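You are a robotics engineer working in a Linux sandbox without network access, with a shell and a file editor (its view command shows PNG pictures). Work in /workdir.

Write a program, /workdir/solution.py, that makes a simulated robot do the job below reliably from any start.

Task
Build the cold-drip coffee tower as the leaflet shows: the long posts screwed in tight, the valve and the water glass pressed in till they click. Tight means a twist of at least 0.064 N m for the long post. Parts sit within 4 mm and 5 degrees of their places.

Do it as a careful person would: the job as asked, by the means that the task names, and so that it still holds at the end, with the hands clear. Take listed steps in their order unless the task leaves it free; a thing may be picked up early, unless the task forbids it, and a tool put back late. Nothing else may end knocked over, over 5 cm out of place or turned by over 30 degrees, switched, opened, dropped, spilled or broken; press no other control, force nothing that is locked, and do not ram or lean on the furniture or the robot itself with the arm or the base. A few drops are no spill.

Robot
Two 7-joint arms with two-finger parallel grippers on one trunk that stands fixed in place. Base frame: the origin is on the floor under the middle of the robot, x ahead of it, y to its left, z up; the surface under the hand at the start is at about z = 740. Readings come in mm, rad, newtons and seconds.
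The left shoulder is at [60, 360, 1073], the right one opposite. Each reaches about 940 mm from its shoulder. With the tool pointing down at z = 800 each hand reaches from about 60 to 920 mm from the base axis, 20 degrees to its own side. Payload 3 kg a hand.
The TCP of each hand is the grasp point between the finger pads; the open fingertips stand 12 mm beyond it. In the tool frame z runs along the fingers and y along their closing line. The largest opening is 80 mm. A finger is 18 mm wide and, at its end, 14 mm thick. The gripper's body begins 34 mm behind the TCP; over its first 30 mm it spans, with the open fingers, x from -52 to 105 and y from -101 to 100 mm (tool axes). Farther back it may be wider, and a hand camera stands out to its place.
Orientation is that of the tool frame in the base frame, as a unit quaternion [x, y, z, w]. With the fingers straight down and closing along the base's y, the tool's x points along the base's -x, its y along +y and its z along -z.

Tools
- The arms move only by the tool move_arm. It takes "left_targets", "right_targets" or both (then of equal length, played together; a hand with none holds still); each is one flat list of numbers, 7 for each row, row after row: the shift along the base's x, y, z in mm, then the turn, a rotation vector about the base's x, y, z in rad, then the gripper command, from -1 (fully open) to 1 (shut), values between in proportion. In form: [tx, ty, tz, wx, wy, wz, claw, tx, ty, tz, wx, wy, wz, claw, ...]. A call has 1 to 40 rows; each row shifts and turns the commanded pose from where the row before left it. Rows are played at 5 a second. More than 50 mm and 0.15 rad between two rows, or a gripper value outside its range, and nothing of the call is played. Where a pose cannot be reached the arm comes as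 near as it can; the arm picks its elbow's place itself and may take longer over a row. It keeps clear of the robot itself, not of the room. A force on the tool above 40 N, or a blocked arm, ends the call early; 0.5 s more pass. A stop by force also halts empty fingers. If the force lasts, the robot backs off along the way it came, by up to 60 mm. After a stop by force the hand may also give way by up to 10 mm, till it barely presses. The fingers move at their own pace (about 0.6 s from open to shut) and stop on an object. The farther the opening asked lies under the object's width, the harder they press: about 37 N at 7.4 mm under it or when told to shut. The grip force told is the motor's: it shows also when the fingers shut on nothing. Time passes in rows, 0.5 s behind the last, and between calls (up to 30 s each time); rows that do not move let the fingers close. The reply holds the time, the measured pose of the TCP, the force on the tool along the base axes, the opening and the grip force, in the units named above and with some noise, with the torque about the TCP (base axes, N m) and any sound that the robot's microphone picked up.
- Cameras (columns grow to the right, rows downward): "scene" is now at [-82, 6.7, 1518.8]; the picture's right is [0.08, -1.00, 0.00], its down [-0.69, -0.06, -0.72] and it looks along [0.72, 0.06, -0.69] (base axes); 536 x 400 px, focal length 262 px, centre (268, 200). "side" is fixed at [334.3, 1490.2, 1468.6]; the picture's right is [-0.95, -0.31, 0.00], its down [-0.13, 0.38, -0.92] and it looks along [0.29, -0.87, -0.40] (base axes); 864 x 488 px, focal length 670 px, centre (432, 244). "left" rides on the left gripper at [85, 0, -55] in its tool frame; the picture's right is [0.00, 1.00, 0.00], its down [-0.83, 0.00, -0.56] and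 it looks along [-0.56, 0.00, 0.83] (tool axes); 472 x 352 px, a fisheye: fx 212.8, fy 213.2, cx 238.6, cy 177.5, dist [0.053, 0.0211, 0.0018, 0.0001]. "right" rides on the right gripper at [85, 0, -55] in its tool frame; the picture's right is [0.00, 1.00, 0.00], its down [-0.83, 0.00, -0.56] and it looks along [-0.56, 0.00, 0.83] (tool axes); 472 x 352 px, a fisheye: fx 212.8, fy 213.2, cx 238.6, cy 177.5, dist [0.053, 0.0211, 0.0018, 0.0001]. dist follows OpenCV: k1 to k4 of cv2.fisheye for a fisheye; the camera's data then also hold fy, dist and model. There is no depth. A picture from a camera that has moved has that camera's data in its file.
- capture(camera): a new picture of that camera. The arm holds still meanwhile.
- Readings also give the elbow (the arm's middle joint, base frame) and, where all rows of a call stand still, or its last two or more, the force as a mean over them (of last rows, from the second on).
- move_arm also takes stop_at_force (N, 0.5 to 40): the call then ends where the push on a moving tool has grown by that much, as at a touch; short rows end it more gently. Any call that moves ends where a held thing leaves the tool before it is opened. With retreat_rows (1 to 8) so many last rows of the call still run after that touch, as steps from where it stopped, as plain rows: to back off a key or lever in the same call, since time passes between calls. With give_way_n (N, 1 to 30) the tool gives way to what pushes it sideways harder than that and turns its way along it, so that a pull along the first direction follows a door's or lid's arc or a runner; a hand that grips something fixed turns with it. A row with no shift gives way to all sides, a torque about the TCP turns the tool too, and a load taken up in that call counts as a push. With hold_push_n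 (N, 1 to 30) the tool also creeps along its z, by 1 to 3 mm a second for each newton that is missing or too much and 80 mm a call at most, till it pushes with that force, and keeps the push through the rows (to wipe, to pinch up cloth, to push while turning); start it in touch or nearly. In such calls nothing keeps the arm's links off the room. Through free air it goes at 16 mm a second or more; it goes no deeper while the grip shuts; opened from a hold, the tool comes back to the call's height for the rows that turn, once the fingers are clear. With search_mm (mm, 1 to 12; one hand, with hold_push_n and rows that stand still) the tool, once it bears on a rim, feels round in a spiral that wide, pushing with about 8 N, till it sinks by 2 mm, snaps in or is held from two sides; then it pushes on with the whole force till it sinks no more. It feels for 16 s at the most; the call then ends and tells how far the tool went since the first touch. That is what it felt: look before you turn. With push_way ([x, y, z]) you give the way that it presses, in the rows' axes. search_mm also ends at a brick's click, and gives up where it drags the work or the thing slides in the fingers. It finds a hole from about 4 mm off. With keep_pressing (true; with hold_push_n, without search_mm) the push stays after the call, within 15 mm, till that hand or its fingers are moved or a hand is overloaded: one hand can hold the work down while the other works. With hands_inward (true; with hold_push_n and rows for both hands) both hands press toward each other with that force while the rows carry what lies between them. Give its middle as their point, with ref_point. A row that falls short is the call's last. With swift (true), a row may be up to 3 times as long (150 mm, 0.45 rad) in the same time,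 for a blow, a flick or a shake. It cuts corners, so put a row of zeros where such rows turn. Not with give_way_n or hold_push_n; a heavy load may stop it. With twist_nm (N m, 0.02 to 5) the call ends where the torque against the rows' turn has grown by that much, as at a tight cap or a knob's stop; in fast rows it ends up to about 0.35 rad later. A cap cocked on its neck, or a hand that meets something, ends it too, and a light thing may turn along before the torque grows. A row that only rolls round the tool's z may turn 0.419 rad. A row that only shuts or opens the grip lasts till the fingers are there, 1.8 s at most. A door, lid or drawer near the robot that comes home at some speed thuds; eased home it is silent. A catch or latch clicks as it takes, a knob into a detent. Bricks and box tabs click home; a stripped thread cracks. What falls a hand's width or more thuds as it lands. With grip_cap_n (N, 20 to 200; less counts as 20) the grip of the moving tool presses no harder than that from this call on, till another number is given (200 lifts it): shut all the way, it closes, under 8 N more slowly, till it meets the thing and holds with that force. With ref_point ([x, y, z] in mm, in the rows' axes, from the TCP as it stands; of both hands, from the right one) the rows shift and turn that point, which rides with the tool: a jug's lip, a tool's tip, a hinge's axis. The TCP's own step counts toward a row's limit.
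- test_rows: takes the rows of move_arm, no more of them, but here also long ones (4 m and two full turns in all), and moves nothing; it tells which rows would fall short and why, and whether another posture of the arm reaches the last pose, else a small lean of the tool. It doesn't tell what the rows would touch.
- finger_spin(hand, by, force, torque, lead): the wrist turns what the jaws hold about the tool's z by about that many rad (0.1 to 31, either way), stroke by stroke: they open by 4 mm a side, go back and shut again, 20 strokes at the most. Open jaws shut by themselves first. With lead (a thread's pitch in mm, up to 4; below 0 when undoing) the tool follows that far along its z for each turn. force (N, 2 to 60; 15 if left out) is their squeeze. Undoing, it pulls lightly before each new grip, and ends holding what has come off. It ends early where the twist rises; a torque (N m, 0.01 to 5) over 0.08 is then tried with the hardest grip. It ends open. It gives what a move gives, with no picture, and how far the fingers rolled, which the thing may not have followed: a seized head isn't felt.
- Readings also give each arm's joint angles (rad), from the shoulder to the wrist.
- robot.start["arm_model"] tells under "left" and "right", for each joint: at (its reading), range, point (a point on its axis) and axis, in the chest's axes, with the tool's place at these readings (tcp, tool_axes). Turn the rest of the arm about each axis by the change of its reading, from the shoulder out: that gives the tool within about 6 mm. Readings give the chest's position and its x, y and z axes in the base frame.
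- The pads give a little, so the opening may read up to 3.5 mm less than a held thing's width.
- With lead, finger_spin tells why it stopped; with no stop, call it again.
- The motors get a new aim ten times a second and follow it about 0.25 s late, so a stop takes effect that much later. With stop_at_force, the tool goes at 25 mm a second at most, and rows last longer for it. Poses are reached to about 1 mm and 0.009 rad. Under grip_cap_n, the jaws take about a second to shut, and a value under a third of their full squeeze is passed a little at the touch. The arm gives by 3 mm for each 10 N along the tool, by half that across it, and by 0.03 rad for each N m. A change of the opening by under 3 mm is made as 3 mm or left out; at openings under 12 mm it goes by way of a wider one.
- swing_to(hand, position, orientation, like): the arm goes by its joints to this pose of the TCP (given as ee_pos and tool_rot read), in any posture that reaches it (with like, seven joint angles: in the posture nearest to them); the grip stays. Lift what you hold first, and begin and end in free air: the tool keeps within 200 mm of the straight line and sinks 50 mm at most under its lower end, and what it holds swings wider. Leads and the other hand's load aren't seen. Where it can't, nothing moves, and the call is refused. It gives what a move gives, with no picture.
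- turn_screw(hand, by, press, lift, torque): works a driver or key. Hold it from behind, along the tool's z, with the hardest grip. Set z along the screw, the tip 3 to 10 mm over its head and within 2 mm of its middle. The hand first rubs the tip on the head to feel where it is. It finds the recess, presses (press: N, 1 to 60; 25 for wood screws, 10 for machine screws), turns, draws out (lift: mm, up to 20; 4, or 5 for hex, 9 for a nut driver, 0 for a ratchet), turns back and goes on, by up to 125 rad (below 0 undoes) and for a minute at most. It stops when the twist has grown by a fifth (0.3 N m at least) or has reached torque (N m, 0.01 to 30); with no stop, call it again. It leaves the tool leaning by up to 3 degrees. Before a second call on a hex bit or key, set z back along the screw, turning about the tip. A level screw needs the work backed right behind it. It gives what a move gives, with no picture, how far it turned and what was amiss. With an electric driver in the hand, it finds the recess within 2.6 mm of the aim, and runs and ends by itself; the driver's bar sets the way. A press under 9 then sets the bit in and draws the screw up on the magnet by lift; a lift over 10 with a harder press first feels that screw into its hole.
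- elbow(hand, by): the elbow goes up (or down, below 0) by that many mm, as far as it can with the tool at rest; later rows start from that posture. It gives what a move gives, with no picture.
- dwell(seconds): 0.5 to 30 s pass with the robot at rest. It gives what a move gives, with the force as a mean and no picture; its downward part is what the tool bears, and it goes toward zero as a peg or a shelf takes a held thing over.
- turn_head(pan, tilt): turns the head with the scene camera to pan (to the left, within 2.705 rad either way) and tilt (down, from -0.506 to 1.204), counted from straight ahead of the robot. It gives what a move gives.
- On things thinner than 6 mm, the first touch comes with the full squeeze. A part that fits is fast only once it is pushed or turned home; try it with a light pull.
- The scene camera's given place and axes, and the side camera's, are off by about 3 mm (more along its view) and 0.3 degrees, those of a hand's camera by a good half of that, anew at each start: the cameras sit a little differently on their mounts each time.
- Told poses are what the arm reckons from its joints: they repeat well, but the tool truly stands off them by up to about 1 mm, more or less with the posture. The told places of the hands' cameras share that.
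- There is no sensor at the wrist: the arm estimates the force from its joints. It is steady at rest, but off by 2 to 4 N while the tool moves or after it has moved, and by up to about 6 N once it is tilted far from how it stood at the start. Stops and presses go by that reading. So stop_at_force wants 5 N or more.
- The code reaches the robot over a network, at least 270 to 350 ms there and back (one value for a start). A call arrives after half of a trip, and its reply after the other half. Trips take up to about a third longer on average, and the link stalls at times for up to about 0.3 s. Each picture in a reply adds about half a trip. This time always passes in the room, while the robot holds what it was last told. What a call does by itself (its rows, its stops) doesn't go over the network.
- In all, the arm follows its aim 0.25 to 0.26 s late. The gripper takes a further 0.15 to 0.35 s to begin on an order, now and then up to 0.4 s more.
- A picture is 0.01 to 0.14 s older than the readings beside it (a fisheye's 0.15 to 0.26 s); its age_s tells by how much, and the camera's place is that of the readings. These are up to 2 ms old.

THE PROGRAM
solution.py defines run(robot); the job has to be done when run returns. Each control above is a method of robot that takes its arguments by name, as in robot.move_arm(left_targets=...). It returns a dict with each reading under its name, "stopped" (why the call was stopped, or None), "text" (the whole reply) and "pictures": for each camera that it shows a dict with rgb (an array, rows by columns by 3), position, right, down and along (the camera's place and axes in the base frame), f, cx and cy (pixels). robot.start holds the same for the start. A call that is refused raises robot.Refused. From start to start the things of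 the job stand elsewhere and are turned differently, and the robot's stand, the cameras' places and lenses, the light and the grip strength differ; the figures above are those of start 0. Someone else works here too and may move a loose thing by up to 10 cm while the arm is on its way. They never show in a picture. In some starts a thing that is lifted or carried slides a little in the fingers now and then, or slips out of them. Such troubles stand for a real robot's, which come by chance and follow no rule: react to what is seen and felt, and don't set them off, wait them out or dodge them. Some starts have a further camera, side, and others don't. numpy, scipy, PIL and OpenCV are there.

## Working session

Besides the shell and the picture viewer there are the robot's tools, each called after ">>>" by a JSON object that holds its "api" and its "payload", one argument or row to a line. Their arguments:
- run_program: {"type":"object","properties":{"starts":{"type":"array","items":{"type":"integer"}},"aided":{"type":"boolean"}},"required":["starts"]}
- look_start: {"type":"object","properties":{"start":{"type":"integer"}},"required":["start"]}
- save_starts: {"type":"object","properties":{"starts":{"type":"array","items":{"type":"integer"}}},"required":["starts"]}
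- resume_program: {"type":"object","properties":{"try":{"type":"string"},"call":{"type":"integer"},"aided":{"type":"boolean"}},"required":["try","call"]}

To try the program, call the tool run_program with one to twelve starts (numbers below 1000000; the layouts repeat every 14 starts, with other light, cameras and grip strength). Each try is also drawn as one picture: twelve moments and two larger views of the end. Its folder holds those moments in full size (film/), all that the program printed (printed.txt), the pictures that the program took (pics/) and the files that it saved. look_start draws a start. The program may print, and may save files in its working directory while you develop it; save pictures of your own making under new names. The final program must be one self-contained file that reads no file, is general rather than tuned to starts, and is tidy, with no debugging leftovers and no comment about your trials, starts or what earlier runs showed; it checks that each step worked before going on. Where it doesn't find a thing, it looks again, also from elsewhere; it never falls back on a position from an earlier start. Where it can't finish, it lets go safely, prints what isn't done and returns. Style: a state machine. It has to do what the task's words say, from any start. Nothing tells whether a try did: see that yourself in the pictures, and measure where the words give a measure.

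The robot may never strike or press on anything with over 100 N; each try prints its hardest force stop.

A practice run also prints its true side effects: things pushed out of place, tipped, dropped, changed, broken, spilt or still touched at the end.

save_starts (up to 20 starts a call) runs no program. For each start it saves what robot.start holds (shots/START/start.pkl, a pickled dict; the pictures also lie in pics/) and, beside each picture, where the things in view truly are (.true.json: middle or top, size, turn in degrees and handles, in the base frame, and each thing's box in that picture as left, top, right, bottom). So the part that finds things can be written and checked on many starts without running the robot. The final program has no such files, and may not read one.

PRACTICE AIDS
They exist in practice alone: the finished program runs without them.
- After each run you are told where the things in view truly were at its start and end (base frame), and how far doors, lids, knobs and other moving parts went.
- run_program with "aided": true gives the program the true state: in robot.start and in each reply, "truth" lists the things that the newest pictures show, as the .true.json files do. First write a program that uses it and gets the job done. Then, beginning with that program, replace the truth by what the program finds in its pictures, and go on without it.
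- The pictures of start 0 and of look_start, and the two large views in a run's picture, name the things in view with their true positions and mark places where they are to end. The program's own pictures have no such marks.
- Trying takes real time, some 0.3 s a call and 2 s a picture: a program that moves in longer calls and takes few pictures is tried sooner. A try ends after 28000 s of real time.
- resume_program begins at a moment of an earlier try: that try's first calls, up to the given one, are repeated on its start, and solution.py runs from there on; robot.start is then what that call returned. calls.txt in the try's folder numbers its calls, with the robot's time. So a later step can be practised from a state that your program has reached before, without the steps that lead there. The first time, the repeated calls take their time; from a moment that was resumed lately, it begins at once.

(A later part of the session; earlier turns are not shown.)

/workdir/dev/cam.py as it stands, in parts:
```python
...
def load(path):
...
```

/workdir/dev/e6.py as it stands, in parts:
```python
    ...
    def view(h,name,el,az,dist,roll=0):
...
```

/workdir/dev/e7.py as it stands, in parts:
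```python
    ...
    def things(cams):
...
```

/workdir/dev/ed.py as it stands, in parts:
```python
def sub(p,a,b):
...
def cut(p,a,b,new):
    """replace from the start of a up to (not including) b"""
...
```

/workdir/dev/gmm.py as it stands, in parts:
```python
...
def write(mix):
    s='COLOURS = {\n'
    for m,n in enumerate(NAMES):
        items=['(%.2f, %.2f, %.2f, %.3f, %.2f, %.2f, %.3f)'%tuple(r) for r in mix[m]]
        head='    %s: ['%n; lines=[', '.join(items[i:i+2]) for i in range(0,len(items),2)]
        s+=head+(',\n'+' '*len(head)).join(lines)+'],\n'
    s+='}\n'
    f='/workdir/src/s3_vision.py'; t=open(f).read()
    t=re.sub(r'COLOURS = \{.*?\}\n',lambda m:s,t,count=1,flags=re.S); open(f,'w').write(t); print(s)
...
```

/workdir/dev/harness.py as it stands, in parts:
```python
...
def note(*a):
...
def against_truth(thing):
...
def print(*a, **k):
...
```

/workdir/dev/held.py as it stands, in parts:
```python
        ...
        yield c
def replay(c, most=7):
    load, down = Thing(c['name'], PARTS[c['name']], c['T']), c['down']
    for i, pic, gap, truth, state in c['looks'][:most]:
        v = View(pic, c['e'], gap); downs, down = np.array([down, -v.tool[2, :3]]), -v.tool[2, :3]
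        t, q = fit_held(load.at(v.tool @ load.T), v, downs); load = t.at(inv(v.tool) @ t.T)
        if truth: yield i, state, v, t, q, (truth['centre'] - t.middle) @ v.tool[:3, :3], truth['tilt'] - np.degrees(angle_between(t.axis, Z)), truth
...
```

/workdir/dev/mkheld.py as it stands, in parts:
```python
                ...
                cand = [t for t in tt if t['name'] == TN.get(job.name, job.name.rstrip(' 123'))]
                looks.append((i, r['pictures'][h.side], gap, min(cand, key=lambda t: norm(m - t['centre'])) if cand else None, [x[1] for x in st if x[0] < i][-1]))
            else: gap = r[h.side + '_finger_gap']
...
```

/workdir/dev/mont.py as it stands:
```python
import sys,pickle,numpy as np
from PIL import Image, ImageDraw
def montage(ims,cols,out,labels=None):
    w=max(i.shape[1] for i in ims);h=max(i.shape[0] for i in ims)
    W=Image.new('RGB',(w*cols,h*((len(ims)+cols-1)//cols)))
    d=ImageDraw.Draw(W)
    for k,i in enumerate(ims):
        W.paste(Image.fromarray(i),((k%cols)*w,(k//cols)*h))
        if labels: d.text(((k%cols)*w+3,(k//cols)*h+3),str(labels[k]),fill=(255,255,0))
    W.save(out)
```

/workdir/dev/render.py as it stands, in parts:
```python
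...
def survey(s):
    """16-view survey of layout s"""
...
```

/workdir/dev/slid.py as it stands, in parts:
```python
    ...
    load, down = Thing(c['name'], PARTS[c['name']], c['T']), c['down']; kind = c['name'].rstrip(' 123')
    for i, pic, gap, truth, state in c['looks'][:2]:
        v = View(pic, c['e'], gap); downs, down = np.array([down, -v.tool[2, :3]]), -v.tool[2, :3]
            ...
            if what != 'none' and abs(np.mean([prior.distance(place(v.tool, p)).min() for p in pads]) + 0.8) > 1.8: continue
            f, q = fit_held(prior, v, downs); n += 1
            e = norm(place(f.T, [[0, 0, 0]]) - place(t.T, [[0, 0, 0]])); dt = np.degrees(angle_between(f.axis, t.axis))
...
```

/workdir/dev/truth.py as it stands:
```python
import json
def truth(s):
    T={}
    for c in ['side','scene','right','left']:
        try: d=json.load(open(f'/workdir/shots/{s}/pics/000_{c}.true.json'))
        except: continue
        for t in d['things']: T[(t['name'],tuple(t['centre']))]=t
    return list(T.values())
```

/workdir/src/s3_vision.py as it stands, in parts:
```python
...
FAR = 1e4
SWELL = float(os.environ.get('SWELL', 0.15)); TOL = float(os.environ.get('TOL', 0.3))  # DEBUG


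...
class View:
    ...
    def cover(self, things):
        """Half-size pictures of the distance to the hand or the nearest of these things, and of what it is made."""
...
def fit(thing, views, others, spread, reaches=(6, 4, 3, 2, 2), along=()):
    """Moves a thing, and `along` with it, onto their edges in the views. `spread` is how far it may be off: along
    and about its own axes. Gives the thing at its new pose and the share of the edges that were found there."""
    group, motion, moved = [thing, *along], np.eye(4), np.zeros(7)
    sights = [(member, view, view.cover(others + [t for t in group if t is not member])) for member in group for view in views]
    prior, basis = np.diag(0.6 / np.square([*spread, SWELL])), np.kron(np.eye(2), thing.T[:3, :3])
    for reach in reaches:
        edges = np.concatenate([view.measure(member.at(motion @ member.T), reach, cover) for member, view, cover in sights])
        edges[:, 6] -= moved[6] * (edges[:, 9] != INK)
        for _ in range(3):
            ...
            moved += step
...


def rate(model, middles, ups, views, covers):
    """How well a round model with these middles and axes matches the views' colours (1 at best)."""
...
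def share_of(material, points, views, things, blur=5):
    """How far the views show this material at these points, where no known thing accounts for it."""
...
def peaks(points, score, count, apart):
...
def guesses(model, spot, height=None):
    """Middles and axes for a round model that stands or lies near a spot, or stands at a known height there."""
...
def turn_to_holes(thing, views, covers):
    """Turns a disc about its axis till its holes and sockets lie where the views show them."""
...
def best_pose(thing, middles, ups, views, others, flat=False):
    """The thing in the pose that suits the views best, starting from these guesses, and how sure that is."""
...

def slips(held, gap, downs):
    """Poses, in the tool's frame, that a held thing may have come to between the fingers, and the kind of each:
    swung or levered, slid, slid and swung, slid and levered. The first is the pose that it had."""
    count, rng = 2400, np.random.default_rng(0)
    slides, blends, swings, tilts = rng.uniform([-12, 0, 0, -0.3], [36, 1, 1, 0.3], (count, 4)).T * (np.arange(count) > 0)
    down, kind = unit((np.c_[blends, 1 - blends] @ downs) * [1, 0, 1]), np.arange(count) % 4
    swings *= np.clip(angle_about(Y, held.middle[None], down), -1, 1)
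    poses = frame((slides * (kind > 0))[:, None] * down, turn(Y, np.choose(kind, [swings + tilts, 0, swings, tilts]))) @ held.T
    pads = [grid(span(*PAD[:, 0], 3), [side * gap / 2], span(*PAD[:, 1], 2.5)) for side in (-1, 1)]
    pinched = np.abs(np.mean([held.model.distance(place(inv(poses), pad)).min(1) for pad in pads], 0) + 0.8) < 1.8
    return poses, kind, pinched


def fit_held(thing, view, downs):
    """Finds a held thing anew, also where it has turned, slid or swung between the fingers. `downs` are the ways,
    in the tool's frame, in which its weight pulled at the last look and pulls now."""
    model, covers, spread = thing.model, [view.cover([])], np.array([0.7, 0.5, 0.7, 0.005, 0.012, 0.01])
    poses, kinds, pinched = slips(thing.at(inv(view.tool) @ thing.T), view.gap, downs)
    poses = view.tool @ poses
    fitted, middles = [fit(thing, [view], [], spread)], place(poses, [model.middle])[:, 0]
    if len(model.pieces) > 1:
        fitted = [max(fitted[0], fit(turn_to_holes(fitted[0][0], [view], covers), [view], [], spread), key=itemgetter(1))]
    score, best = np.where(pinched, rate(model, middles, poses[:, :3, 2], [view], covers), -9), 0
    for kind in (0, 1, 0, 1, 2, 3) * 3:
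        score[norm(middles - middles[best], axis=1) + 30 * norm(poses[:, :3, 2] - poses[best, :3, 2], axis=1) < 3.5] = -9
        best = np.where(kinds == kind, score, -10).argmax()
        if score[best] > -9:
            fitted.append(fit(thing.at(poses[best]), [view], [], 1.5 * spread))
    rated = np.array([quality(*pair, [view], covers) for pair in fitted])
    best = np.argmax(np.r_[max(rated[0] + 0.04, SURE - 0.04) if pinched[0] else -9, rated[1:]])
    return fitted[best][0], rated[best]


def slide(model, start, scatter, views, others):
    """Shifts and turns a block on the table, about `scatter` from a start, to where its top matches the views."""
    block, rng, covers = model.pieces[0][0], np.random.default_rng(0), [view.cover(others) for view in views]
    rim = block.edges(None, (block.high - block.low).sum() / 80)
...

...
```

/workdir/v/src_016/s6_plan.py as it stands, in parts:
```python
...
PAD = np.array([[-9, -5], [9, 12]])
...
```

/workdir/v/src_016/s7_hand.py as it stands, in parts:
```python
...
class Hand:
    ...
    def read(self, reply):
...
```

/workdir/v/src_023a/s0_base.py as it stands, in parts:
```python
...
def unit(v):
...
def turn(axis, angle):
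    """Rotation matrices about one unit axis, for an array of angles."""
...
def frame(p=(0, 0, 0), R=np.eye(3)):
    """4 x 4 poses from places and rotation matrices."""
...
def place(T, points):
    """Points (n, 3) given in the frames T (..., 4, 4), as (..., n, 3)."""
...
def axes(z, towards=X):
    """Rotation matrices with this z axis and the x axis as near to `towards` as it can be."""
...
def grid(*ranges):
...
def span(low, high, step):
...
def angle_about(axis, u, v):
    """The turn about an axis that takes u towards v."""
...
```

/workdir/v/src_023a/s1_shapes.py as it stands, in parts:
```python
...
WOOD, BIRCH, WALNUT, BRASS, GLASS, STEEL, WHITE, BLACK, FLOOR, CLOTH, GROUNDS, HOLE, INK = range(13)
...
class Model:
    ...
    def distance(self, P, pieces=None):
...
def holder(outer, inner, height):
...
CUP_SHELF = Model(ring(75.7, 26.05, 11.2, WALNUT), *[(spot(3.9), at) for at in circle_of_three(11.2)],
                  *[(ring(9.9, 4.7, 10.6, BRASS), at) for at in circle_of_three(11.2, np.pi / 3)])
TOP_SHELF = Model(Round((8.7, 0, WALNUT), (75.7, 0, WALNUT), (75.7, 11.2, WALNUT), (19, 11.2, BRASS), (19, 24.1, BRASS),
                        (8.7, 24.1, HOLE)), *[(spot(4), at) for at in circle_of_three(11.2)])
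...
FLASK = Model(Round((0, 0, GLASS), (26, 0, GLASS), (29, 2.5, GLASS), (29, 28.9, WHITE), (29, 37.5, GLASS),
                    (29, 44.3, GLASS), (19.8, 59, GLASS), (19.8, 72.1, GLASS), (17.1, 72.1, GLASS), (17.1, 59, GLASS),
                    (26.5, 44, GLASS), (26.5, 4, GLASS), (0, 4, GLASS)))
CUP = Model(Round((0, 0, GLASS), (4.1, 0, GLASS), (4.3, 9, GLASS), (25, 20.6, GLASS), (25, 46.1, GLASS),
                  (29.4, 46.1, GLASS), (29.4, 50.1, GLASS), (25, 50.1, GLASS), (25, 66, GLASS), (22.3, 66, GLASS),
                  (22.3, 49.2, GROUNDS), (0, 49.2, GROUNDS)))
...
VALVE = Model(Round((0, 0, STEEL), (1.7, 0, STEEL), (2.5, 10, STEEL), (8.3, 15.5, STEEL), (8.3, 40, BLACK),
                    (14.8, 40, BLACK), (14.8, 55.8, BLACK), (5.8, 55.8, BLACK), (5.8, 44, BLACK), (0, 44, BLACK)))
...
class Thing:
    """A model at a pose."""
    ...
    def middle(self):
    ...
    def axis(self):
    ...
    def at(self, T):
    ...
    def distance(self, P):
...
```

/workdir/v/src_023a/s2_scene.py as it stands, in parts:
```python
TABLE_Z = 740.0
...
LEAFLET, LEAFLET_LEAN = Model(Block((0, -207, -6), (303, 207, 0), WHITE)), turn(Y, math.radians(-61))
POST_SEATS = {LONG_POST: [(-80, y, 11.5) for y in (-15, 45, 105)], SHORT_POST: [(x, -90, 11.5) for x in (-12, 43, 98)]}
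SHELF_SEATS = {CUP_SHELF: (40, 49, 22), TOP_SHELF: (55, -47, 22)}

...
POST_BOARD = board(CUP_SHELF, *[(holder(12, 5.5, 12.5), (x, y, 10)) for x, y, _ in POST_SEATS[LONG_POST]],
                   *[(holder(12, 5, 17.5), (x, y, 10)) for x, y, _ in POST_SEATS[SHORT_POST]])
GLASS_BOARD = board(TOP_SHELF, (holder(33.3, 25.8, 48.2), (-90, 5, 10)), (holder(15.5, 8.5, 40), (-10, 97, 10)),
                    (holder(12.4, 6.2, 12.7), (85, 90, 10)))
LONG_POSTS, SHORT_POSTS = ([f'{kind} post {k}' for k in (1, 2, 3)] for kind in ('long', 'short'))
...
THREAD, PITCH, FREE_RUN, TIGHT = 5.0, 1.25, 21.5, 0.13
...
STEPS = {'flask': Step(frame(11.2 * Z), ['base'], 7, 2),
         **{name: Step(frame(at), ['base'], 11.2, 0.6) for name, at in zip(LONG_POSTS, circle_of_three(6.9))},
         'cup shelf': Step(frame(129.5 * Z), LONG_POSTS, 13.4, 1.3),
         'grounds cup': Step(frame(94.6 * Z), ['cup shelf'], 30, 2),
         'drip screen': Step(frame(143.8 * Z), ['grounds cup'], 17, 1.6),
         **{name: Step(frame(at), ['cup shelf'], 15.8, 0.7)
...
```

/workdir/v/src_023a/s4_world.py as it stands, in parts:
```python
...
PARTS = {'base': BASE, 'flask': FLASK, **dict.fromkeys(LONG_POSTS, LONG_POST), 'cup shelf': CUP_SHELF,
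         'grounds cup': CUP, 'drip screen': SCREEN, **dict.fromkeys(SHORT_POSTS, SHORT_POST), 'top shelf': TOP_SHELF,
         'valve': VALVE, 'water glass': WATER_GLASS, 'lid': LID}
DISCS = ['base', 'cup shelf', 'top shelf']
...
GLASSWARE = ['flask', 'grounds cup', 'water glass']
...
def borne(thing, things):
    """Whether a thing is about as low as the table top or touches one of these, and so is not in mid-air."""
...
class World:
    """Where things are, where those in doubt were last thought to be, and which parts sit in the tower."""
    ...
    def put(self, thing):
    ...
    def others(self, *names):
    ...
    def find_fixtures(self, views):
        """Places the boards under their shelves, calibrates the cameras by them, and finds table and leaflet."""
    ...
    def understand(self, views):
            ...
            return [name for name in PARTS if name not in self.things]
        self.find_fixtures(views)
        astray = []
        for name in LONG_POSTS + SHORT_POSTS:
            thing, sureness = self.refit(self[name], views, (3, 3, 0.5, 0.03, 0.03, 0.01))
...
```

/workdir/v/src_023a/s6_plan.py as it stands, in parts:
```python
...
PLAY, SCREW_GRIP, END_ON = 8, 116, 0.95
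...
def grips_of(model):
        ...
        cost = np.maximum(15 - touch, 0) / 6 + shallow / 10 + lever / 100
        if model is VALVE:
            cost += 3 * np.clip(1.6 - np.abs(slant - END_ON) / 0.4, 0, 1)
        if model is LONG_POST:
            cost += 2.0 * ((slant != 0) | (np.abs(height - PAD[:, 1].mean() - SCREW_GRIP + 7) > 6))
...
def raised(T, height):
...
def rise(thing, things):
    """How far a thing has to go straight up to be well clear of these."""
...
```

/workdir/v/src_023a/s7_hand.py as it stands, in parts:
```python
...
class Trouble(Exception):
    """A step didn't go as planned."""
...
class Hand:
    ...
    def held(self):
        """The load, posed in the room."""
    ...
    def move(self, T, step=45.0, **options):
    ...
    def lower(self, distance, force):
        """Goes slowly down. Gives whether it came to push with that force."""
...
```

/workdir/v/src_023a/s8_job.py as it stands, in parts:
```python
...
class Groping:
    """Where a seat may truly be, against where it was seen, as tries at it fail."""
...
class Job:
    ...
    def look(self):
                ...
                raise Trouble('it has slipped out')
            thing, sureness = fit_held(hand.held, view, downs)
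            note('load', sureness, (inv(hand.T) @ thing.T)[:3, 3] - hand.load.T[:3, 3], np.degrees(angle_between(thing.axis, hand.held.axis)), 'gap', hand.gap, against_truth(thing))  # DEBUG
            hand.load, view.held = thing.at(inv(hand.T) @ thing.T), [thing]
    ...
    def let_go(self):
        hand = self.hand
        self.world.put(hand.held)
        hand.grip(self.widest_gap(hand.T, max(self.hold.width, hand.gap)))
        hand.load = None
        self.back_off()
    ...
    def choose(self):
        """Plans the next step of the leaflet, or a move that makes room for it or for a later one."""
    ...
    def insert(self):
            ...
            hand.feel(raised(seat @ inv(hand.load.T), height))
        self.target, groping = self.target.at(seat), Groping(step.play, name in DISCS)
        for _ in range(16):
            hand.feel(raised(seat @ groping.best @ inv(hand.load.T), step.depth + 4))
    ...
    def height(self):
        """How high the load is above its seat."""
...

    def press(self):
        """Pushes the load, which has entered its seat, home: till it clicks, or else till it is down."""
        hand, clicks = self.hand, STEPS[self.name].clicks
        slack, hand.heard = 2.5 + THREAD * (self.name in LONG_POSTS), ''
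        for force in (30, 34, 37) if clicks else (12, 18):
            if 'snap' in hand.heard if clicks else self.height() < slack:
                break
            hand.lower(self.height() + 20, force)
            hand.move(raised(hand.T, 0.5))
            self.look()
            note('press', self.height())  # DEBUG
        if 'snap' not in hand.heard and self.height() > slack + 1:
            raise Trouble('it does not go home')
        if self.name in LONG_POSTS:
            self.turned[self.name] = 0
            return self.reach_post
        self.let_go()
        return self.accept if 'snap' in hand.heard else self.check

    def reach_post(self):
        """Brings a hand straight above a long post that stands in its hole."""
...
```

```bash
cd /workdir; ./py - <<'EOF'
from ed import *
cut('s3_vision.py', "def slips(", "def slide(", '''def slips(held, gap, downs):
    """Poses in the tool's frame that a held thing may have come to between the fingers, and the kind of each: swung
    or levered, slid, slid and swung, slid and levered, or (-1) not between the pads. The first is the pose it had."""
    count, rng = 2400, np.random.default_rng(0)
    slides, blends, swings, tilts = rng.uniform([-12, 0, 0, -0.3], [36, 1, 1, 0.3], (count, 4)).T * (np.arange(count) > 0)
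    down, kind = unit((np.c_[blends, 1 - blends] @ downs) * [1, 0, 1]), np.arange(count) % 4
    swings *= np.clip(angle_about(Y, held.middle[None], down), -1, 1)
    poses = frame((slides * (kind > 0))[:, None] * down, turn(Y, np.choose(kind, [swings + tilts, 0, swings, tilts]))) @ held.T
    pads = [grid(span(*PAD[:, 0], 3), [side * gap / 2], span(*PAD[:, 1], 2.5)) for side in (-1, 1)]
    pinched = np.abs(np.mean([held.model.distance(place(inv(poses), pad)).min(1) for pad in pads], 0) + 0.8) < 1.8
    return poses, np.where(pinched, kind, -1)


def fit_held(thing, view, others, downs):
    """Finds a held thing anew, also where it has turned, slid or swung between the fingers. `downs` are the ways,
    in the tool's frame, in which its weight pulled at the last look and pulls now."""
    model, covers, spread = thing.model, [view.cover(others)], np.array([0.7, 0.5, 0.7, 0.005, 0.012, 0.01])
    stayed, found = fit(thing, [view], others, spread)
    if len(model.pieces) > 1:
        stayed, found = max((stayed, found), fit(turn_to_holes(stayed, [view], covers), [view], others, spread), key=itemgetter(1))
    poses, kinds = slips(thing.at(inv(view.tool) @ thing.T), view.gap, downs)
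    options = [(stayed if found > 0.3 else thing, max(found + 0.09, 0.45) if kinds[0] == 0 else 0)]
    if options[0][1] < 0.8:
        poses, best = view.tool @ poses, 0
        middles, ups = place(poses, [model.middle])[:, 0], poses[:, :3, 2]
        score = rate(model, middles, ups, [view], covers)
        for kind in (0, 1, 0, 1, 2, 3) * 3:
            kinds[norm(middles - middles[best], axis=1) + 30 * norm(ups - ups[best], axis=1) < 3.5] = -1
            if kind in kinds:
                best = np.where(kinds == kind, score, -9).argmax()
                options.append(fit(thing.at(poses[best]), [view], others, 1.5 * spread))
    note('  held', found, [(round(float(q), 2), round(float(norm(t.middle - thing.middle)))) for t, q in sorted(options[1:], key=itemgetter(1))[-2:]]) if max(q for _, q in options) > options[0][1] or found < 0.45 else None  # DEBUG
    return max(options, key=itemgetter(1))[0]


''')
sub('s3_vision.py', "SWELL = float(os.environ.get('SWELL', 0.15)); TOL = float(os.environ.get('TOL', 0.3))  # DEBUG\n", "")
sub('s3_vision.py', "np.square([*spread, SWELL])", "np.square([*spread, 0.15])")
sub('s3_vision.py', "+ TOL))", "+ 0.3))")
sub('s3_vision.py', '''and about its own axes. Gives the thing at its new pose and the share of the edges that were found there."""''',
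 '''and about its own axes. Its outline may also seem a little swollen or shrunk. Gives the thing at its new pose
    and the share of the edges that were found there."""''')
sub('s8_job.py', "thing, sureness = fit_held(hand.held, view, downs)", "thing = fit_held(hand.held, view, self.world.others(), downs)")
sub('s8_job.py', "note('load', sureness, (inv", "note('load', (inv")
sub('s8_job.py', "'gap', hand.gap, against_truth(thing))  # DEBUG", "'gap', hand.gap, against_truth(thing)) if against_truth(thing) or norm(thing.middle - hand.held.middle) > 1 else None  # DEBUG")
sub('s6_plan.py', """        if model is VALVE:
            cost += 3 * np.clip(1.6 - np.abs(slant - END_ON) / 0.4, 0, 1)
""", """        cost += 3 * np.clip(1.6 - np.abs(np.sin(slant - END_ON)) / 0.38, 0, 1)
""")
import re
s = open('/workdir/dev/mkheld.py').read()
s = s.replace("[x[1] for x in st if x[0] < i][-1]))", "[x[1] for x in st if x[0] < i][-1], [(t.name, t.T) for t in [x[2] for x in st if x[0] < i][-1].world.others()]))")
open('/workdir/dev/mkheld.py', 'w').write(s)
s = open('/workdir/dev/held.py').read()
s = s.replace("for i, pic, gap, truth, state in c['looks'][:most]:", "for i, pic, gap, truth, state, others in c['looks'][:most]:")
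s = s.replace("t, q = fit_held(load.at(v.tool @ load.T), v, downs)", "t, q = fit_held(load.at(v.tool @ load.T), v, things(others), downs), 0")
s = s.replace("def replay(", "def things(others): return [Thing(n, {**PARTS, 'post board': POST_BOARD, 'glass board': GLASS_BOARD, 'leaflet': LEAFLET}[n], T) for n, T in others]\ndef replay(")
open('/workdir/dev/held.py', 'w').write(s)
s = open('/workdir/dev/slid.py').read()
s = s.replace("truth, state in", "truth, state, others in").replace("f, q = fit_held(prior, v, downs)", "f, q = fit_held(prior, v, things(others), downs), 0")
open('/workdir/dev/slid.py', 'w').write(s)
EOF
cd dev; rm ../v/held_*.pkl; python3 mkheld.py ../runs/017_* ../runs/021_* ../runs/022_* >/dev/null; time ./par.sh held.py ". 0" ". 1" | cut -c1-170 | sort -k2,3
```

```text
lid 10 bad 4 median [ 0.29 0.14 0.53 -0.68 0. ] abs [0.37 0.16 0.64 0.74]
flask 12 bad 0 median [ 0.04 -0.04 1.52 -0.27 0. ] abs [0.26 0.26 1.52 0.32]
lid 23 bad 9 median [ 1.06 -0.29 0.35 -0.34 0. ] abs [1.3 0.38 0.88 0.68]
flask 24 bad 0 median [ 0.22 -0.52 1.39 0.03 0. ] abs [0.39 0.52 1.39 0.29]
valve 29 bad 6 median [-0.15 -0.32 1.02 -0.1 0. ] abs [0.74 0.48 1.19 0.73]
valve 31 bad 1 median [ 0.47 -0.06 0.97 -0.06 0. ] abs [0.85 0.28 1.02 0.46]
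grounds cup 12 bad 2 median [-0.49 -0.48 2.1 -0.22 0. ] abs [0.49 0.48 2.1 0.25]
grounds cup 24 bad 1 median [-0.27 -0.03 1.89 -0.17 0. ] abs [0.39 0.35 1.89 0.31]
017_start2 drip screen 1 / 1 | 295l 0.00 [11 0 1] +6
021_start0 drip screen 2 / 3 | 287l 0.00 [1 0 3] -2 | 291i 0.00 [-1 -1 3] +1
022_start29 drip screen 1 / 7 | 314l 0.00 [-1 -1 2] -0
022_start29 drip screen 2 / 7 | 350p 0.00 [-3 0 10] +1 | 354l 0.00 [-1 0 4] +1
022_start40 drip screen 2 / 5 | 388p 0.00 [-1 -1 12] -1 | 391p 0.00 [-2 0 12] -12
022_start40 drip screen 3 / 7 | 333p 0.00 [-2 -1 2] -0 | 338r 0.00 [-1 -1 3] -0
water glass 28 bad 0 median [-0.38 -0.47 1.74 0.04 0. ] abs [0.55 0.47 1.74 0.24]
water glass 37 bad 2 median [-0.43 0.03 1.72 0.19 0. ] abs [0.63 0.31 1.72 0.45]
022_start29 grounds cup 1 / 3 | 280i 0.00 [0 0 3] -0
022_start32 grounds cup 1 / 3 | 440i 0.00 [-1 -1 3] -0
022_start40 grounds cup 1 / 3 | 301l 0.00 [ 0 -1 3] -0
021_start0 lid 2 / 3 | 479i 0.00 [ 0 0 -1] -6 | 481i 0.00 [ 0 0 -1] -6
022_start40 lid 2 / 3 | 573l 0.00 [0 0 0] -5 | 575i 0.00 [0 0 0] -5
017_start10 lid 3 / 3 | 468l 0.00 [ 0 -1 0] -5 | 472i 0.00 [ 0 -1 2] -4
022_start32 lid 6 / 7 | 688i 0.00 [ 8 0 -4] -3 | 707i 0.00 [ 4 -1 -1] -6
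017_start2 long post 1 1 / 3 | 78l 0.00 [-2 0 0] -5
021_start4 long post 1 3 / 3 | 70l 0.00 [ 3 -1 1] -0 | 74i 0.00 [2 0 1] -0
021_start4 long post 2 1 / 3 | 132i 0.00 [3 0 0] -1
021_start4 long post 3 1 / 3 | 188i 0.00 [3 0 1] +1
022_start29 long post 1 2 / 3 | 80l 0.00 [1 0 3] -0 | 82i 0.00 [1 0 3] +1
022_start32 long post 3 6 / 7 | 188i 0.00 [12 -1 0] +12 | 207i 0.00 [5 0 1] +5
short post 47 bad 3 median [ 0.68 -0.23 1.14 -0.15 0. ] abs [1.12 0.37 1.14 0.31]
long post 52 bad 4 median [ 0.74 -0.39 1.08 -0.19 0. ] abs [0.77 0.4 1.08 0.4 ]
short post 57 bad 14 median [ 1.22 -0.33 0.77 -0.26 0. ] abs [1.24 0.43 0.77 0.32]
long post 71 bad 10 median [ 1.13 -0.28 1.04 -0.25 0. ] abs [1.16 0.41 1.04 0.37]
0.45 s a look
0.51 s a look
drip screen 26 bad 5 median [-0.12 -0.15 1.71 0.53 0. ] abs [0.51 0.39 1.71 0.55]
drip screen 35 bad 6 median [ 0.05 -0.25 1.16 -0.26 0. ] abs [0.54 0.35 1.16 0.68]
cup shelf 12 bad 0 median [ 0.31 -0.33 0.24 -0.26 0. ] abs [0.31 0.35 0.24 0.36]
top shelf 15 bad 0 median [ 0.1 -0.43 0.19 -0.15 0. ] abs [0.11 0.43 0.28 0.29]
top shelf 27 bad 0 median [-0.14 0.11 0.26 -0.2 0. ] abs [0.36 0.39 0.33 0.23]
cup shelf 28 bad 0 median [-0.01 -0.37 0.08 -0.26 0. ] abs [0.43 0.51 0.34 0.34]
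017_start6 short post 3 3 / 3 | 403l 0.00 [1 0 2] -4 | 407i 0.00 [-3 0 2] -1
021_start0 short post 1 1 / 3 | 311i 0.00 [3 0 1] -0
021_start12 short post 1 2 / 3 | 346i 0.00 [ 3 -1 1] -0 | 348i 0.00 [ 2 -1 1] -1
021_start12 short post 2 1 / 3 | 367i 0.00 [ 2 -1 0] +1
021_start12 short post 3 3 / 5 | 386l 0.00 [ 2 -2 0] -0 | 399p 0.00 [ 3 -1 0] -2
022_start29 short post 1 1 / 5 | 435p 0.00 [-3 -1 -1] -3
022_start29 short post 2 3 / 3 | 449l 0.00 [ 3 -1 1] +1 | 453i 0.00 [ 3 -1 1] -0
022_start32 short post 1 1 / 3 | 485i 0.00 [ 1 -1 2] +1
022_start32 short post 2 2 / 3 | 504i 0.00 [0 0 4] -0 | 506i 0.00 [-1 0 2] -0
017_start2 valve 1 / 3 | 426l 0.00 [-1 -2 2] +0
017_start2 valve 1 / 4 | 475p 0.00 [-4 -1 3] -7
021_start0 valve 1 / 2 | 396l 0.00 [-4 0 -4] +18
021_start0 valve 4 / 4 | 414l 0.00 [ 2 4 -2] +4 | 424p 0.00 [2 0 2] -7
022_start32 water glass 2 / 2 | 616l 0.00 [-1 0 4] -1 | 618l 0.00 [-2 0 2] +3
real	2m33.709s
user	4m11.545s
sys	0m5.170s
```

```bash
cd /workdir/dev; python3 heldv.py 022_start32:188 022_start32:207 017_start2:78 017_start6:403 021_start0:479 022_start40:573 017_start10:468 022_start32:688 2>&1 | cut -c1-150; echo ok
```

```text
ok
```

View /workdir/v/hv.png

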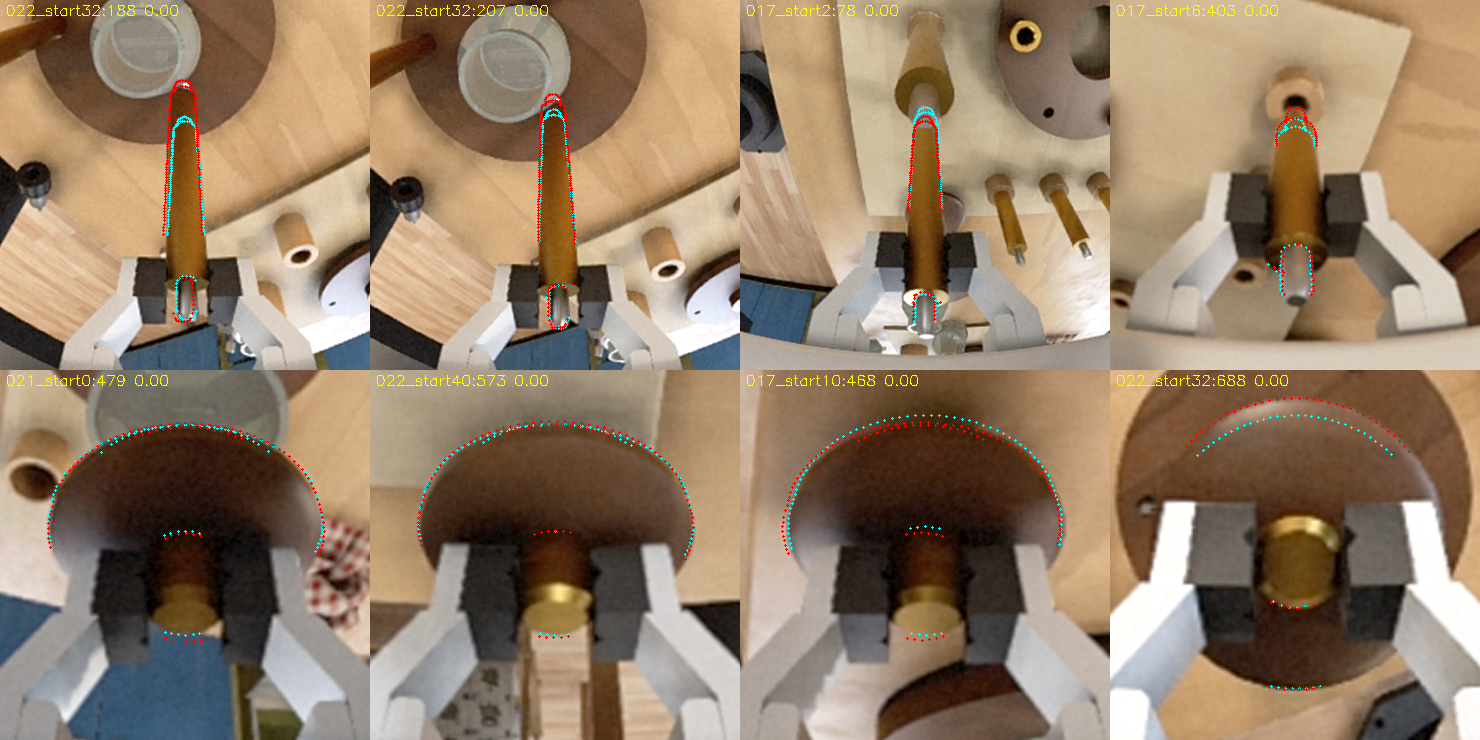

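```bash
cd /workdir; ./py - <<'EOF'
from ed import *
cut('s3_vision.py', "def fit_held(", "def slide(", '''def fit_held(thing, view, others, downs):
    """Finds a held thing anew, also where it has turned, slid or swung between the fingers. `downs` are the ways,
    in the tool's frame, in which its weight pulled at the last look and pulls now."""
    model, covers, spread = thing.model, [view.cover(others)], np.array([0.7, 0.5, 0.7, 0.005, 0.012, 0.01])

    def unlike(a, b):
        return norm(place(a - b, [model.middle])[..., 0, :], axis=-1) + 30 * norm((a - b)[..., :3, 2], axis=-1)

    stayed, found = fit(thing, [view], others, spread)
    if len(model.pieces) > 1:
        turned = fit(turn_to_holes(stayed, [view], covers), [view], others, spread)
        stayed, found = max((stayed, found), turned, key=itemgetter(1))
    poses, kinds = slips(thing.at(inv(view.tool) @ thing.T), view.gap, downs)
    options = [(stayed if found > 0.3 else thing, max(found + 0.09, 0.45) if kinds[0] == 0 else 0)]
    if options[0][1] < 0.8:
        poses, best = view.tool @ poses, 0
        score = rate(model, place(poses, [model.middle])[:, 0], poses[:, :3, 2], [view], covers)
        for kind in (0, 1, 0, 1, 2, 3) * 3:
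            kinds[unlike(poses, poses[best]) < 3.5] = -1
            if kind in kinds:
                best = np.where(kinds == kind, score, -9).argmax()
                slipped, share = fit(thing.at(poses[best]), [view], others, 1.5 * spread)
                options.append((slipped, share - 0.12 * (unlike(slipped.T, thing.T) < 7.5)))
    note('  held', found, [(round(float(q), 2), round(float(norm(t.middle - thing.middle)))) for t, q in sorted(options[1:], key=itemgetter(1))[-2:]]) if max(q for _, q in options) > options[0][1] or found < 0.45 else None  # DEBUG
    return max(options, key=itemgetter(1))[0]


''')
cut('s8_job.py', "    def press(self):", "    def reach_post(", '''    def press(self):
        """Pushes the load, which has entered its seat, home: till it clicks, or else till it is down."""
        hand, step, screwed = self.hand, STEPS[self.name], self.name in LONG_POSTS
        slack, hand.heard = 2.5 + THREAD * screwed, ''
        for force in (30, 34, 37) if step.clicks else (12, 18):
            if 'snap' in hand.heard if step.clicks else self.height() < slack:
                break
            hand.lower(self.height() + 20, force)
            hand.move(raised(hand.T, 0.5))
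            note('press', self.height())  # DEBUG
        if 'snap' not in hand.heard and self.height() > max(slack + 1, 0.4 * step.depth * (not step.clicks)):
            raise Trouble('it does not go home')
        if screwed:
            self.turned[self.name] = 0
            return self.reach_post
        self.let_go()
        return self.accept if 'snap' in hand.heard else self.check

''')
EOF
cd dev; time ./par.sh held.py "lid|post|screen 0" "lid|post|screen 1" | cut -c1-170 | sort -k2,3 | grep -v 'short post [0-9] [0-9]\|021_start4'
```

```text
lid 16 bad 6 median [ 1.47 -0.24 1.06 -0.54 0. ] abs [1.54 0.37 1.55 0.63]
lid 17 bad 0 median [ 0.51 -0.02 0.66 -0.15 0. ] abs [0.71 0.2 0.66 0.23]
017_start2 drip screen 1 / 1 | 295l 0.00 [11 0 1] +6
021_start0 drip screen 2 / 3 | 287l 0.00 [1 0 3] -2 | 291i 0.00 [-1 -1 3] +1
022_start29 drip screen 1 / 4 | 387p 0.00 [1 0 1] -5
022_start29 drip screen 2 / 7 | 350p 0.00 [-3 0 10] +1 | 354l 0.00 [-1 0 4] +1
022_start40 drip screen 2 / 5 | 388p 0.00 [-1 -1 12] -1 | 391p 0.00 [-1 0 12] -1
022_start40 drip screen 3 / 7 | 333p 0.00 [-2 -1 2] -0 | 338r 0.00 [-1 -1 3] -0
022_start32 lid 6 / 7 | 688i 0.00 [ 8 0 -4] -3 | 707i 0.00 [ 7 -1 -4] -3
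017_start2 long post 1 1 / 3 | 78l 0.00 [-4 0 0] -8
022_start29 long post 1 2 / 3 | 80l 0.00 [1 0 3] -0 | 82i 0.00 [1 0 3] +1
022_start32 long post 3 6 / 7 | 188i 0.00 [12 -1 0] +12 | 207i 0.00 [5 0 1] +5
short post 47 bad 4 median [ 0.95 -0.33 0.9 -0.18 0. ] abs [1.05 0.4 0.95 0.26]
short post 57 bad 12 median [ 1.26 -0.25 1.12 -0.25 0. ] abs [1.32 0.43 1.12 0.35]
long post 59 bad 11 median [ 0.82 -0.39 0.86 -0.17 0. ] abs [0.88 0.44 0.86 0.37]
long post 64 bad 3 median [ 1.07 -0.21 1.15 -0.26 0. ] abs [1.07 0.39 1.15 0.37]
0.43 s a look
0.45 s a look
drip screen 22 bad 5 median [ 0.15 -0.15 0.78 0.25 0. ] abs [0.54 0.3 0.85 0.53]
drip screen 39 bad 6 median [-0.14 -0.25 1.29 -0.14 0. ] abs [0.53 0.35 1.29 0.74]
real	1m14.101s
user	1m53.406s
sys	0m2.546s
```

```bash
cd /workdir; for r in runs/02[12]_start* runs/017_start*; do echo $r $(awk '/== /{on=($4=="insert"||$4=="press")&&($5=="valve"||$5=="water"); if(on&&$4=="insert")printf "| %s ", $5} on&&/peck/{printf "peck%s ", $(NF-1)} on&&/press [-0-9]/{printf "press %s ", $2} on&&/heard/{printf "SNAP "}' $r/notes.txt); done | cut -c1-260; grep -h heard runs/02[12]_start*/notes.txt | sed 's/^ *\[[0-9]*\]//' | sort | uniq -c
```

```text
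runs/021_start0 | valve peck9.65] SNAP press 4.95 | water peck3.66] SNAP press 1.18
runs/021_start12 | valve peck23.96] SNAP press 1.12
runs/021_start4
runs/021_start7 | valve peck20.83] SNAP press -0.14
runs/022_start29 | valve peck24.82] SNAP press 0.39 | water peck12.71] peck12.71] peck12.37] peck12.39] peck12.59] peck12.49] peck12.63] peck12.54] peck12.52] peck12.47] peck12.65] peck12.31] peck12.38] peck12.53] peck12.27] peck12.25] | water peck12.37] peck1
runs/022_start32 | valve peck22.94] SNAP press 0.70 | water peck2.06] SNAP press 0.73
runs/022_start35 | valve peck23.99] SNAP press 0.29 | water peck2.06] SNAP press 1.37
runs/022_start40 | valve peck22.84] SNAP press 1.53 | water peck2.07] SNAP press 1.00
runs/017_start10 | valve peck] SNAP press -0.30 | water peck2.06] SNAP press 1.07
runs/017_start2 | valve peck23.08] SNAP press 1.09 | water peck0.99] SNAP press -0.07
runs/017_start3 | valve peck23.71] SNAP press 1.93 | water peck] SNAP press 0.96
runs/017_start6 | valve peck] SNAP press 1.03 | water peck2.49] SNAP press 1.49
     12  heard: snap
```

```bash
cd /workdir; cat runs/02[012]_start*/notes.txt runs/01[79]_start*/notes.txt | grep '^ *\[' | sed 's/^ *\[[0-9]*\]//; s/[-0-9.]\+/N/g' | cut -c1-130 | sort | uniq -c | sort -rn | head -12; ./py - <<'EOF'
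from ed import *
cut('s8_job.py', "    def press(self):", "    def reach_post(", '''    def home(self, slack):
        """Whether the load has clicked or, if it is not one that clicks, is down to within some slack."""
        if STEPS[self.name].clicks:
            return 'snap' in self.hand.heard
        return self.height() < slack + THREAD * (self.name in LONG_POSTS)

    def press(self):
        """Pushes the load, which has entered its seat, home."""
        hand, step = self.hand, STEPS[self.name]
        for force in (30, 34, 37) if step.clicks else (12, 18):
            if not self.home(2.5):
                hand.lower(self.height() + 20, force)
                hand.move(raised(hand.T, 0.5))
                note('press', self.height())  # DEBUG
        if not self.home(max(3.5, 0.3 * step.depth)):
            raise Trouble('it does not go home')
        if self.name in LONG_POSTS:
            self.turned[self.name] = 0
            return self.reach_post
        self.let_go()
        return self.accept if step.clicks else self.check

''')
sub('s8_job.py', """        self.target, groping = self.target.at(seat), Groping(step.play, name in DISCS)
""", """        self.target, groping, hand.heard = self.target.at(seat), Groping(step.play, name in DISCS), ''
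""")
sub('s8_job.py', """        hand = self.hand
        for _ in range(3):
            stopped = hand.move(raised(hand.aim, rise(hand.held, self.world.others())), 10)
""", """        \"\"\"Raises the load well clear of what is round it, further if it has slid down in the fingers.\"\"\"
        hand = self.hand
        for margin in (15, 5, 5):
            stopped = hand.move(raised(hand.aim, rise(hand.held, self.world.others()) + margin), 10)
""")
EOF
cd dev; time ./par.sh t3.py "0 1 2 3 4 5 6" "7 8 9 10 11 12 13" | cut -c1-220
```

```text
     99  move_arm: stopped in row N (left hand): the force on the tool changed by as much as was asked; the commanded pose now l
     95  move_arm: stopped in row N (right hand): the force on the tool changed by as much as was asked; the commanded pose now l
     93  move_arm: stopped in row N (left hand): the force on the tool changed by as much as was asked; the commanded pose now li
     72  finger_spin: the twist at the wrist rose to the torque asked for
     64  move_arm: stopped in row N (right hand): the force on the tool changed by as much as was asked; the commanded pose now 
     20  heard: snap
      3  move_arm: stopped in row N (right hand): the held thing left the tool; the commanded pose is now the measured one
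      3  move_arm: stopped in row N (left hand): the held thing left the tool; the commanded pose is now the measured one
      2  heard: thud
      1  move_arm: stopped in row N (right hand): the force on the tool passed its limit at N N (the readings are from after th
0 53s [] 0.55/0.00 0.55/0.50 0.64/0.43 0.68/0.61 0.68/0.56 0.68/0.48 0.66/0.00 0.65/0.00 0.68/0.00
 
1 36s [] 0.61/0.00 0.60/0.49 0.57/0.48 0.67/0.55 0.72/0.54 0.66/0.51 0.65/0.00 0.68/0.00 0.74/0.00
 
2 36s [] 0.53/0.00 0.53/0.44 0.54/0.41 0.68/0.52 0.64/0.50 0.65/0.41 0.55/0.00 0.62/0.00 0.73/0.00
 short post 3 [ 3.1 -2.7 0.6] +1; valve [-1. -0.4 1.7] +3
 [(0.55, 'valve', [898, -224, 764])]
3 42s [] 0.68/0.00 0.61/0.52 0.68/0.51 0.71/0.55 0.70/0.47 0.68/0.47 0.64/0.00 0.68/0.00 0.59/0.00
 
4 61s ['grounds cup'] 0.58/0.00 0.58/0.47 0.55/0.48 0.70/0.51 0.56/0.49 0.68/0.51 0.58/0.00 0.68/0.00 0.66/0.00
 grounds cup MISSING
 [(0.56, 'grounds cup', [606, -115, 805]), (0.49, 'grounds cup', [898, -158, 780]), (0.47, 'grounds cup', [602, -109, 803])]
5 43s [] 0.59/0.00 0.61/0.42 0.54/0.48 0.59/0.46 0.57/0.44 0.56/0.44 0.53/0.00 0.58/0.00 0.71/0.00
 
6 56s [] 0.66/0.00 0.62/0.51 0.68/0.49 0.69/0.47 0.64/0.51 0.75/0.49 0.63/0.00 0.62/0.00 0.68/0.00
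 
7 49s [] 0.59/0.00 0.57/0.49 0.64/0.46 0.71/0.46 0.72/0.50 0.71/0.46 0.65/0.00 0.64/0.00 0.55/0.00
 
8 44s [] 0.60/0.00 0.61/0.44 0.50/0.50 0.67/0.50 0.61/0.54 0.70/0.50 0.66/0.00 0.63/0.00 0.71/0.00
 
9 41s [] 0.54/0.00 0.53/0.44 0.54/0.41 0.66/0.49 0.61/0.51 0.67/0.47 0.61/0.00 0.64/0.00 0.71/0.00
 
10 48s [] 0.50/0.00 0.50/0.45 0.55/0.42 0.63/0.51 0.64/0.48 0.74/0.42 0.56/0.00 0.66/0.00 0.75/0.00
 
11 45s [] 0.61/0.00 0.51/0.43 0.55/0.41 0.66/0.43 0.65/0.50 0.77/0.49 0.63/0.00 0.64/0.00 0.66/0.00
 
12 40s [] 0.61/0.00 0.56/0.54 0.71/0.40 0.65/0.53 0.62/0.51 0.70/0.00 0.63/0.00 0.65/0.00 0.73/0.00
 
13 38s [] 0.57/0.00 0.56/0.44 0.55/0.47 0.69/0.55 0.71/0.48 0.69/0.48 0.59/0.00 0.68/0.00 0.74/0.00
 
real	5m29.367s
user	9m33.721s
sys	0m2.704s
```

```bash
cd /workdir/dev; cat t3.py; cat > t16.py <<'EOF'
import sys; sys.argv = ['t3.py', '4']
import lab
c0 = lab.clash
def clash(a, b):
    r = c0(a, b)
    if r and 'grounds cup' in (a.name, b.name) and a.name in lab.GLASSWARE and b.name in lab.GLASSWARE: print('clash', a.name, a.middle.round(), a.axis.round(2), b.name, b.middle.round(), b.axis.round(2))
    return r
lab.clash = clash
exec(open('t3.py').read())
print(w.debug[3:6])
print([(t['name'], t['centre'], t['tilt']) for t in truth(4) if t['name'] in ('grounds cup', 'coffee flask', 'water glass')] if isinstance(truth(4), list) else truth(4))
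EOF
python3 t16.py 2>&1 | sort | uniq -c | sort -rn | cut -c1-600 | head -12
```

```text
from render import *
for s in map(int,sys.argv[1:]):
    V,eyes,_=survey(s); t0=time.time()
    w=World(); miss=w.understand(V)
    print(s,'%.0fs'%(time.time()-t0),miss,' '.join('%.2f/%.2f'%(g[0][0][0],max([0]+[o[0] for o in g[0] if norm(np.array(o[2])-g[0][0][2])>25])) for g in w.debug if g[0]))
    bad=compare(w,truth(s),3); print('    ','; '.join(bad))
    for g in w.debug:
        for o in g:
            if o and any(b.startswith(o[0][1]) for b in bad): print('        ',o)
    pickle.dump(({n:t.T for n,t in list(w.things.items())+[('table',w.table)]},{h:(e.fix,e.table_colour) for h,e in eyes.items()}),open('/workdir/v/world%d.pkl'%s,'wb'))
      8 clash flask [ 906. -171.  770.] [ 0.07 -0.99 -0.09] grounds cup [ 911. -160.  772.] [-0.6  -0.77  0.2 ]
      8 clash flask [ 906. -171.  770.] [ 0.07 -0.99 -0.09] grounds cup [ 898. -158.  780.] [ 0.32 -0.87 -0.38]
      8 clash flask [ 604. -112.  788.] [0.   0.01 1.  ] grounds cup [ 606. -115.  805.] [-0.1   0.2  -0.98]
      7 clash flask [ 904. -172.  773.] [ 0.3  -0.92 -0.27] grounds cup [ 911. -160.  772.] [-0.6  -0.77  0.2 ]
      7 clash flask [ 904. -172.  773.] [ 0.3  -0.92 -0.27] grounds cup [ 898. -158.  780.] [ 0.32 -0.87 -0.38]
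      5 clash flask [ 604. -113.  788.] [0. 0. 1.] grounds cup [ 606. -115.  805.] [-0.1   0.2  -0.98]
      5 clash flask [ 604. -113.  788.] [0. 0. 1.] grounds cup [ 602. -109.  803.] [ 0.14 -0.13 -0.98]
      5 clash flask [ 604. -112.  788.] [0.   0.01 1.  ] grounds cup [ 602. -109.  803.] [ 0.14 -0.13 -0.98]
      4 clash grounds cup [ 606. -115.  805.] [-0.1   0.2  -0.98] water glass [ 605. -112.  770.] [0.06 0.04 1.  ]
      3 clash grounds cup [ 911. -160.  772.] [-0.6  -0.77  0.2 ] water glass [ 907. -176.  770.] [-0.06  1.   -0.  ]
      3 clash grounds cup [ 911. -160.  772.] [-0.6  -0.77  0.2 ] water glass [ 906. -175.  770.] [-0.06  1.    0.01]
      3 clash grounds cup [ 898. -158.  780.] [ 0.32 -0.87 -0.38] water glass [ 907. -176.  770.] [-0.06  1.   -0.  ]
```

```bash
cd /workdir/dev; cat > t16.py <<'EOF'
from render import *
V,eyes,_=survey(4)
poses, fixes = pickle.load(open('/workdir/v/world4.pkl','rb'))
for h,e in eyes.items(): e.fix, e.table_colour = fixes[h]
M = {**PARTS, 'post board': POST_BOARD, 'glass board': GLASS_BOARD, 'leaflet': LEAFLET}
w=World()
for n,T in poses.items():
    if n in M: w.put(Thing(n,M[n],T))
tr = truth(4); tr = tr.values() if isinstance(tr, dict) else tr
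t=[t for t in tr if t['name']=='grounds cup'][0]; print(t['centre'], t.get('tilt'))
points = grid(span(480, 1050, 8), span(-650, 750, 8), TABLE_Z + np.array([8, 20, 32, 46, 60]))
known = w.others(*GLASSWARE)
for m in (GLASS, GROUNDS): print(m, np.array(peaks(points, share_of(m, points, V, known, 5), 10, 1.3*FLASK.radius)).round().tolist())
for d in ([0,0,0],[5,5,0],[-8,4,10]):
    th, q = best_pose(Thing('grounds cup', CUP), *guesses(CUP, np.array(t['centre'])+d), V, known); print(q, th.middle, th.axis, borne(th, known), [o.name for o in known if clash(th, o)])
EOF
python3 t16.py 2>&1 | tail
```

```text
[636.0, -235.0, 785.0] 0
4 [[622.0, -114.0, 800.0], [884.0, -154.0, 772.0], [662.0, -234.0, 800.0], [939.0, -178.0, 760.0], [749.0, -370.0, 748.0], [892.0, -218.0, 800.0], [702.0, -330.0, 748.0], [599.0, -218.0, 760.0], [567.0, -146.0, 748.0], [773.0, 238.0, 748.0]]
10 [[923.0, -338.0, 748.0], [812.0, 414.0, 772.0], [757.0, -290.0, 772.0], [987.0, 430.0, 786.0], [1034.0, -370.0, 786.0], [1002.0, 270.0, 760.0], [718.0, -2.0, 760.0], [812.0, -242.0, 772.0], [725.0, 430.0, 772.0], [789.0, 78.0, 760.0]]
0.69014061194564 [ 636.38 -234.2   786.5 ] [-0.  0.  1.] True []
0.6894337820563128 [ 636.37 -234.19  786.5 ] [-0.  0.  1.] True []
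0.6902559541148329 [ 636.36 -234.19  786.5 ] [-0.  0.  1.] True []
```

```bash
cd /workdir; ./py - <<'EOF'
from ed import *
sub('s1_shapes.py', "SHELF_SEATS = {CUP_SHELF: (40, 49, 22), TOP_SHELF: (55, -47, 22)}", "SHELF_SEATS, CUP_SEAT = {CUP_SHELF: (40, 49, 22), TOP_SHELF: (55, -47, 22)}, (-90, 5, 13)")
sub('s1_shapes.py', "(holder(33.3, 25.8, 48.2), (-90, 5, 10))", "(holder(33.3, 25.8, 48.2), (*CUP_SEAT[:2], 10))")
sub('s4_world.py', """        self.find_fixtures(views)
        astray = []
""", """        self.find_fixtures(views)
        self.doubted['grounds cup'], astray = Thing('grounds cup', CUP, self['glass board'].T @ frame(CUP_SEAT)), []
""")
EOF
cd dev; ./par.sh t3.py "4 0" "2 10" | cut -c1-220; cd ..; ./mk.sh; ./py undef.py | grep -v "unused local" | head
```

```text
4 67s ['grounds cup'] 0.58/0.00 0.58/0.47 0.55/0.48 0.70/0.51 0.56/0.49 0.68/0.51 0.58/0.00 0.68/0.00 0.66/0.00
 grounds cup MISSING
 [(0.56, 'grounds cup', [606, -115, 805]), (0.49, 'grounds cup', [898, -158, 780]), (0.47, 'grounds cup', [602, -109, 803])]
0 51s [] 0.55/0.00 0.55/0.50 0.64/0.43 0.68/0.61 0.68/0.56 0.68/0.48 0.66/0.00 0.65/0.00 0.68/0.00
 
2 43s [] 0.53/0.00 0.53/0.44 0.54/0.41 0.68/0.52 0.64/0.50 0.65/0.41 0.55/0.00 0.62/0.00 0.73/0.00
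 short post 3 [ 3.1 -2.7 0.6] +1; valve [-1. -0.4 1.7] +3
 [(0.55, 'valve', [898, -224, 764])]
10 52s [] 0.50/0.00 0.50/0.45 0.55/0.42 0.63/0.51 0.64/0.48 0.74/0.42 0.56/0.00 0.66/0.00 0.75/0.00
 
2207 solution.py
undefined self in top
undefined experiment in resume
unused persistent_load
unused _tm
unused persistent_id
unused _tb
attrs? set()
Traceback (most recent call last):
  File "<stdin>", line 2, in <module>
  File "/workdir/dev/ed.py", line 3, in sub
    s=open(p).read(); assert s.count(a)==1,(p,s.count(a),a); open(p,'w').write(s.replace(a,b))
                             ^^^^^^^^^^^^^
AssertionError: ('/workdir/src/s1_shapes.py', 0, 'SHELF_SEATS = {CUP_SHELF: (40, 49, 22), TOP_SHELF: (55, -47, 22)}')
```

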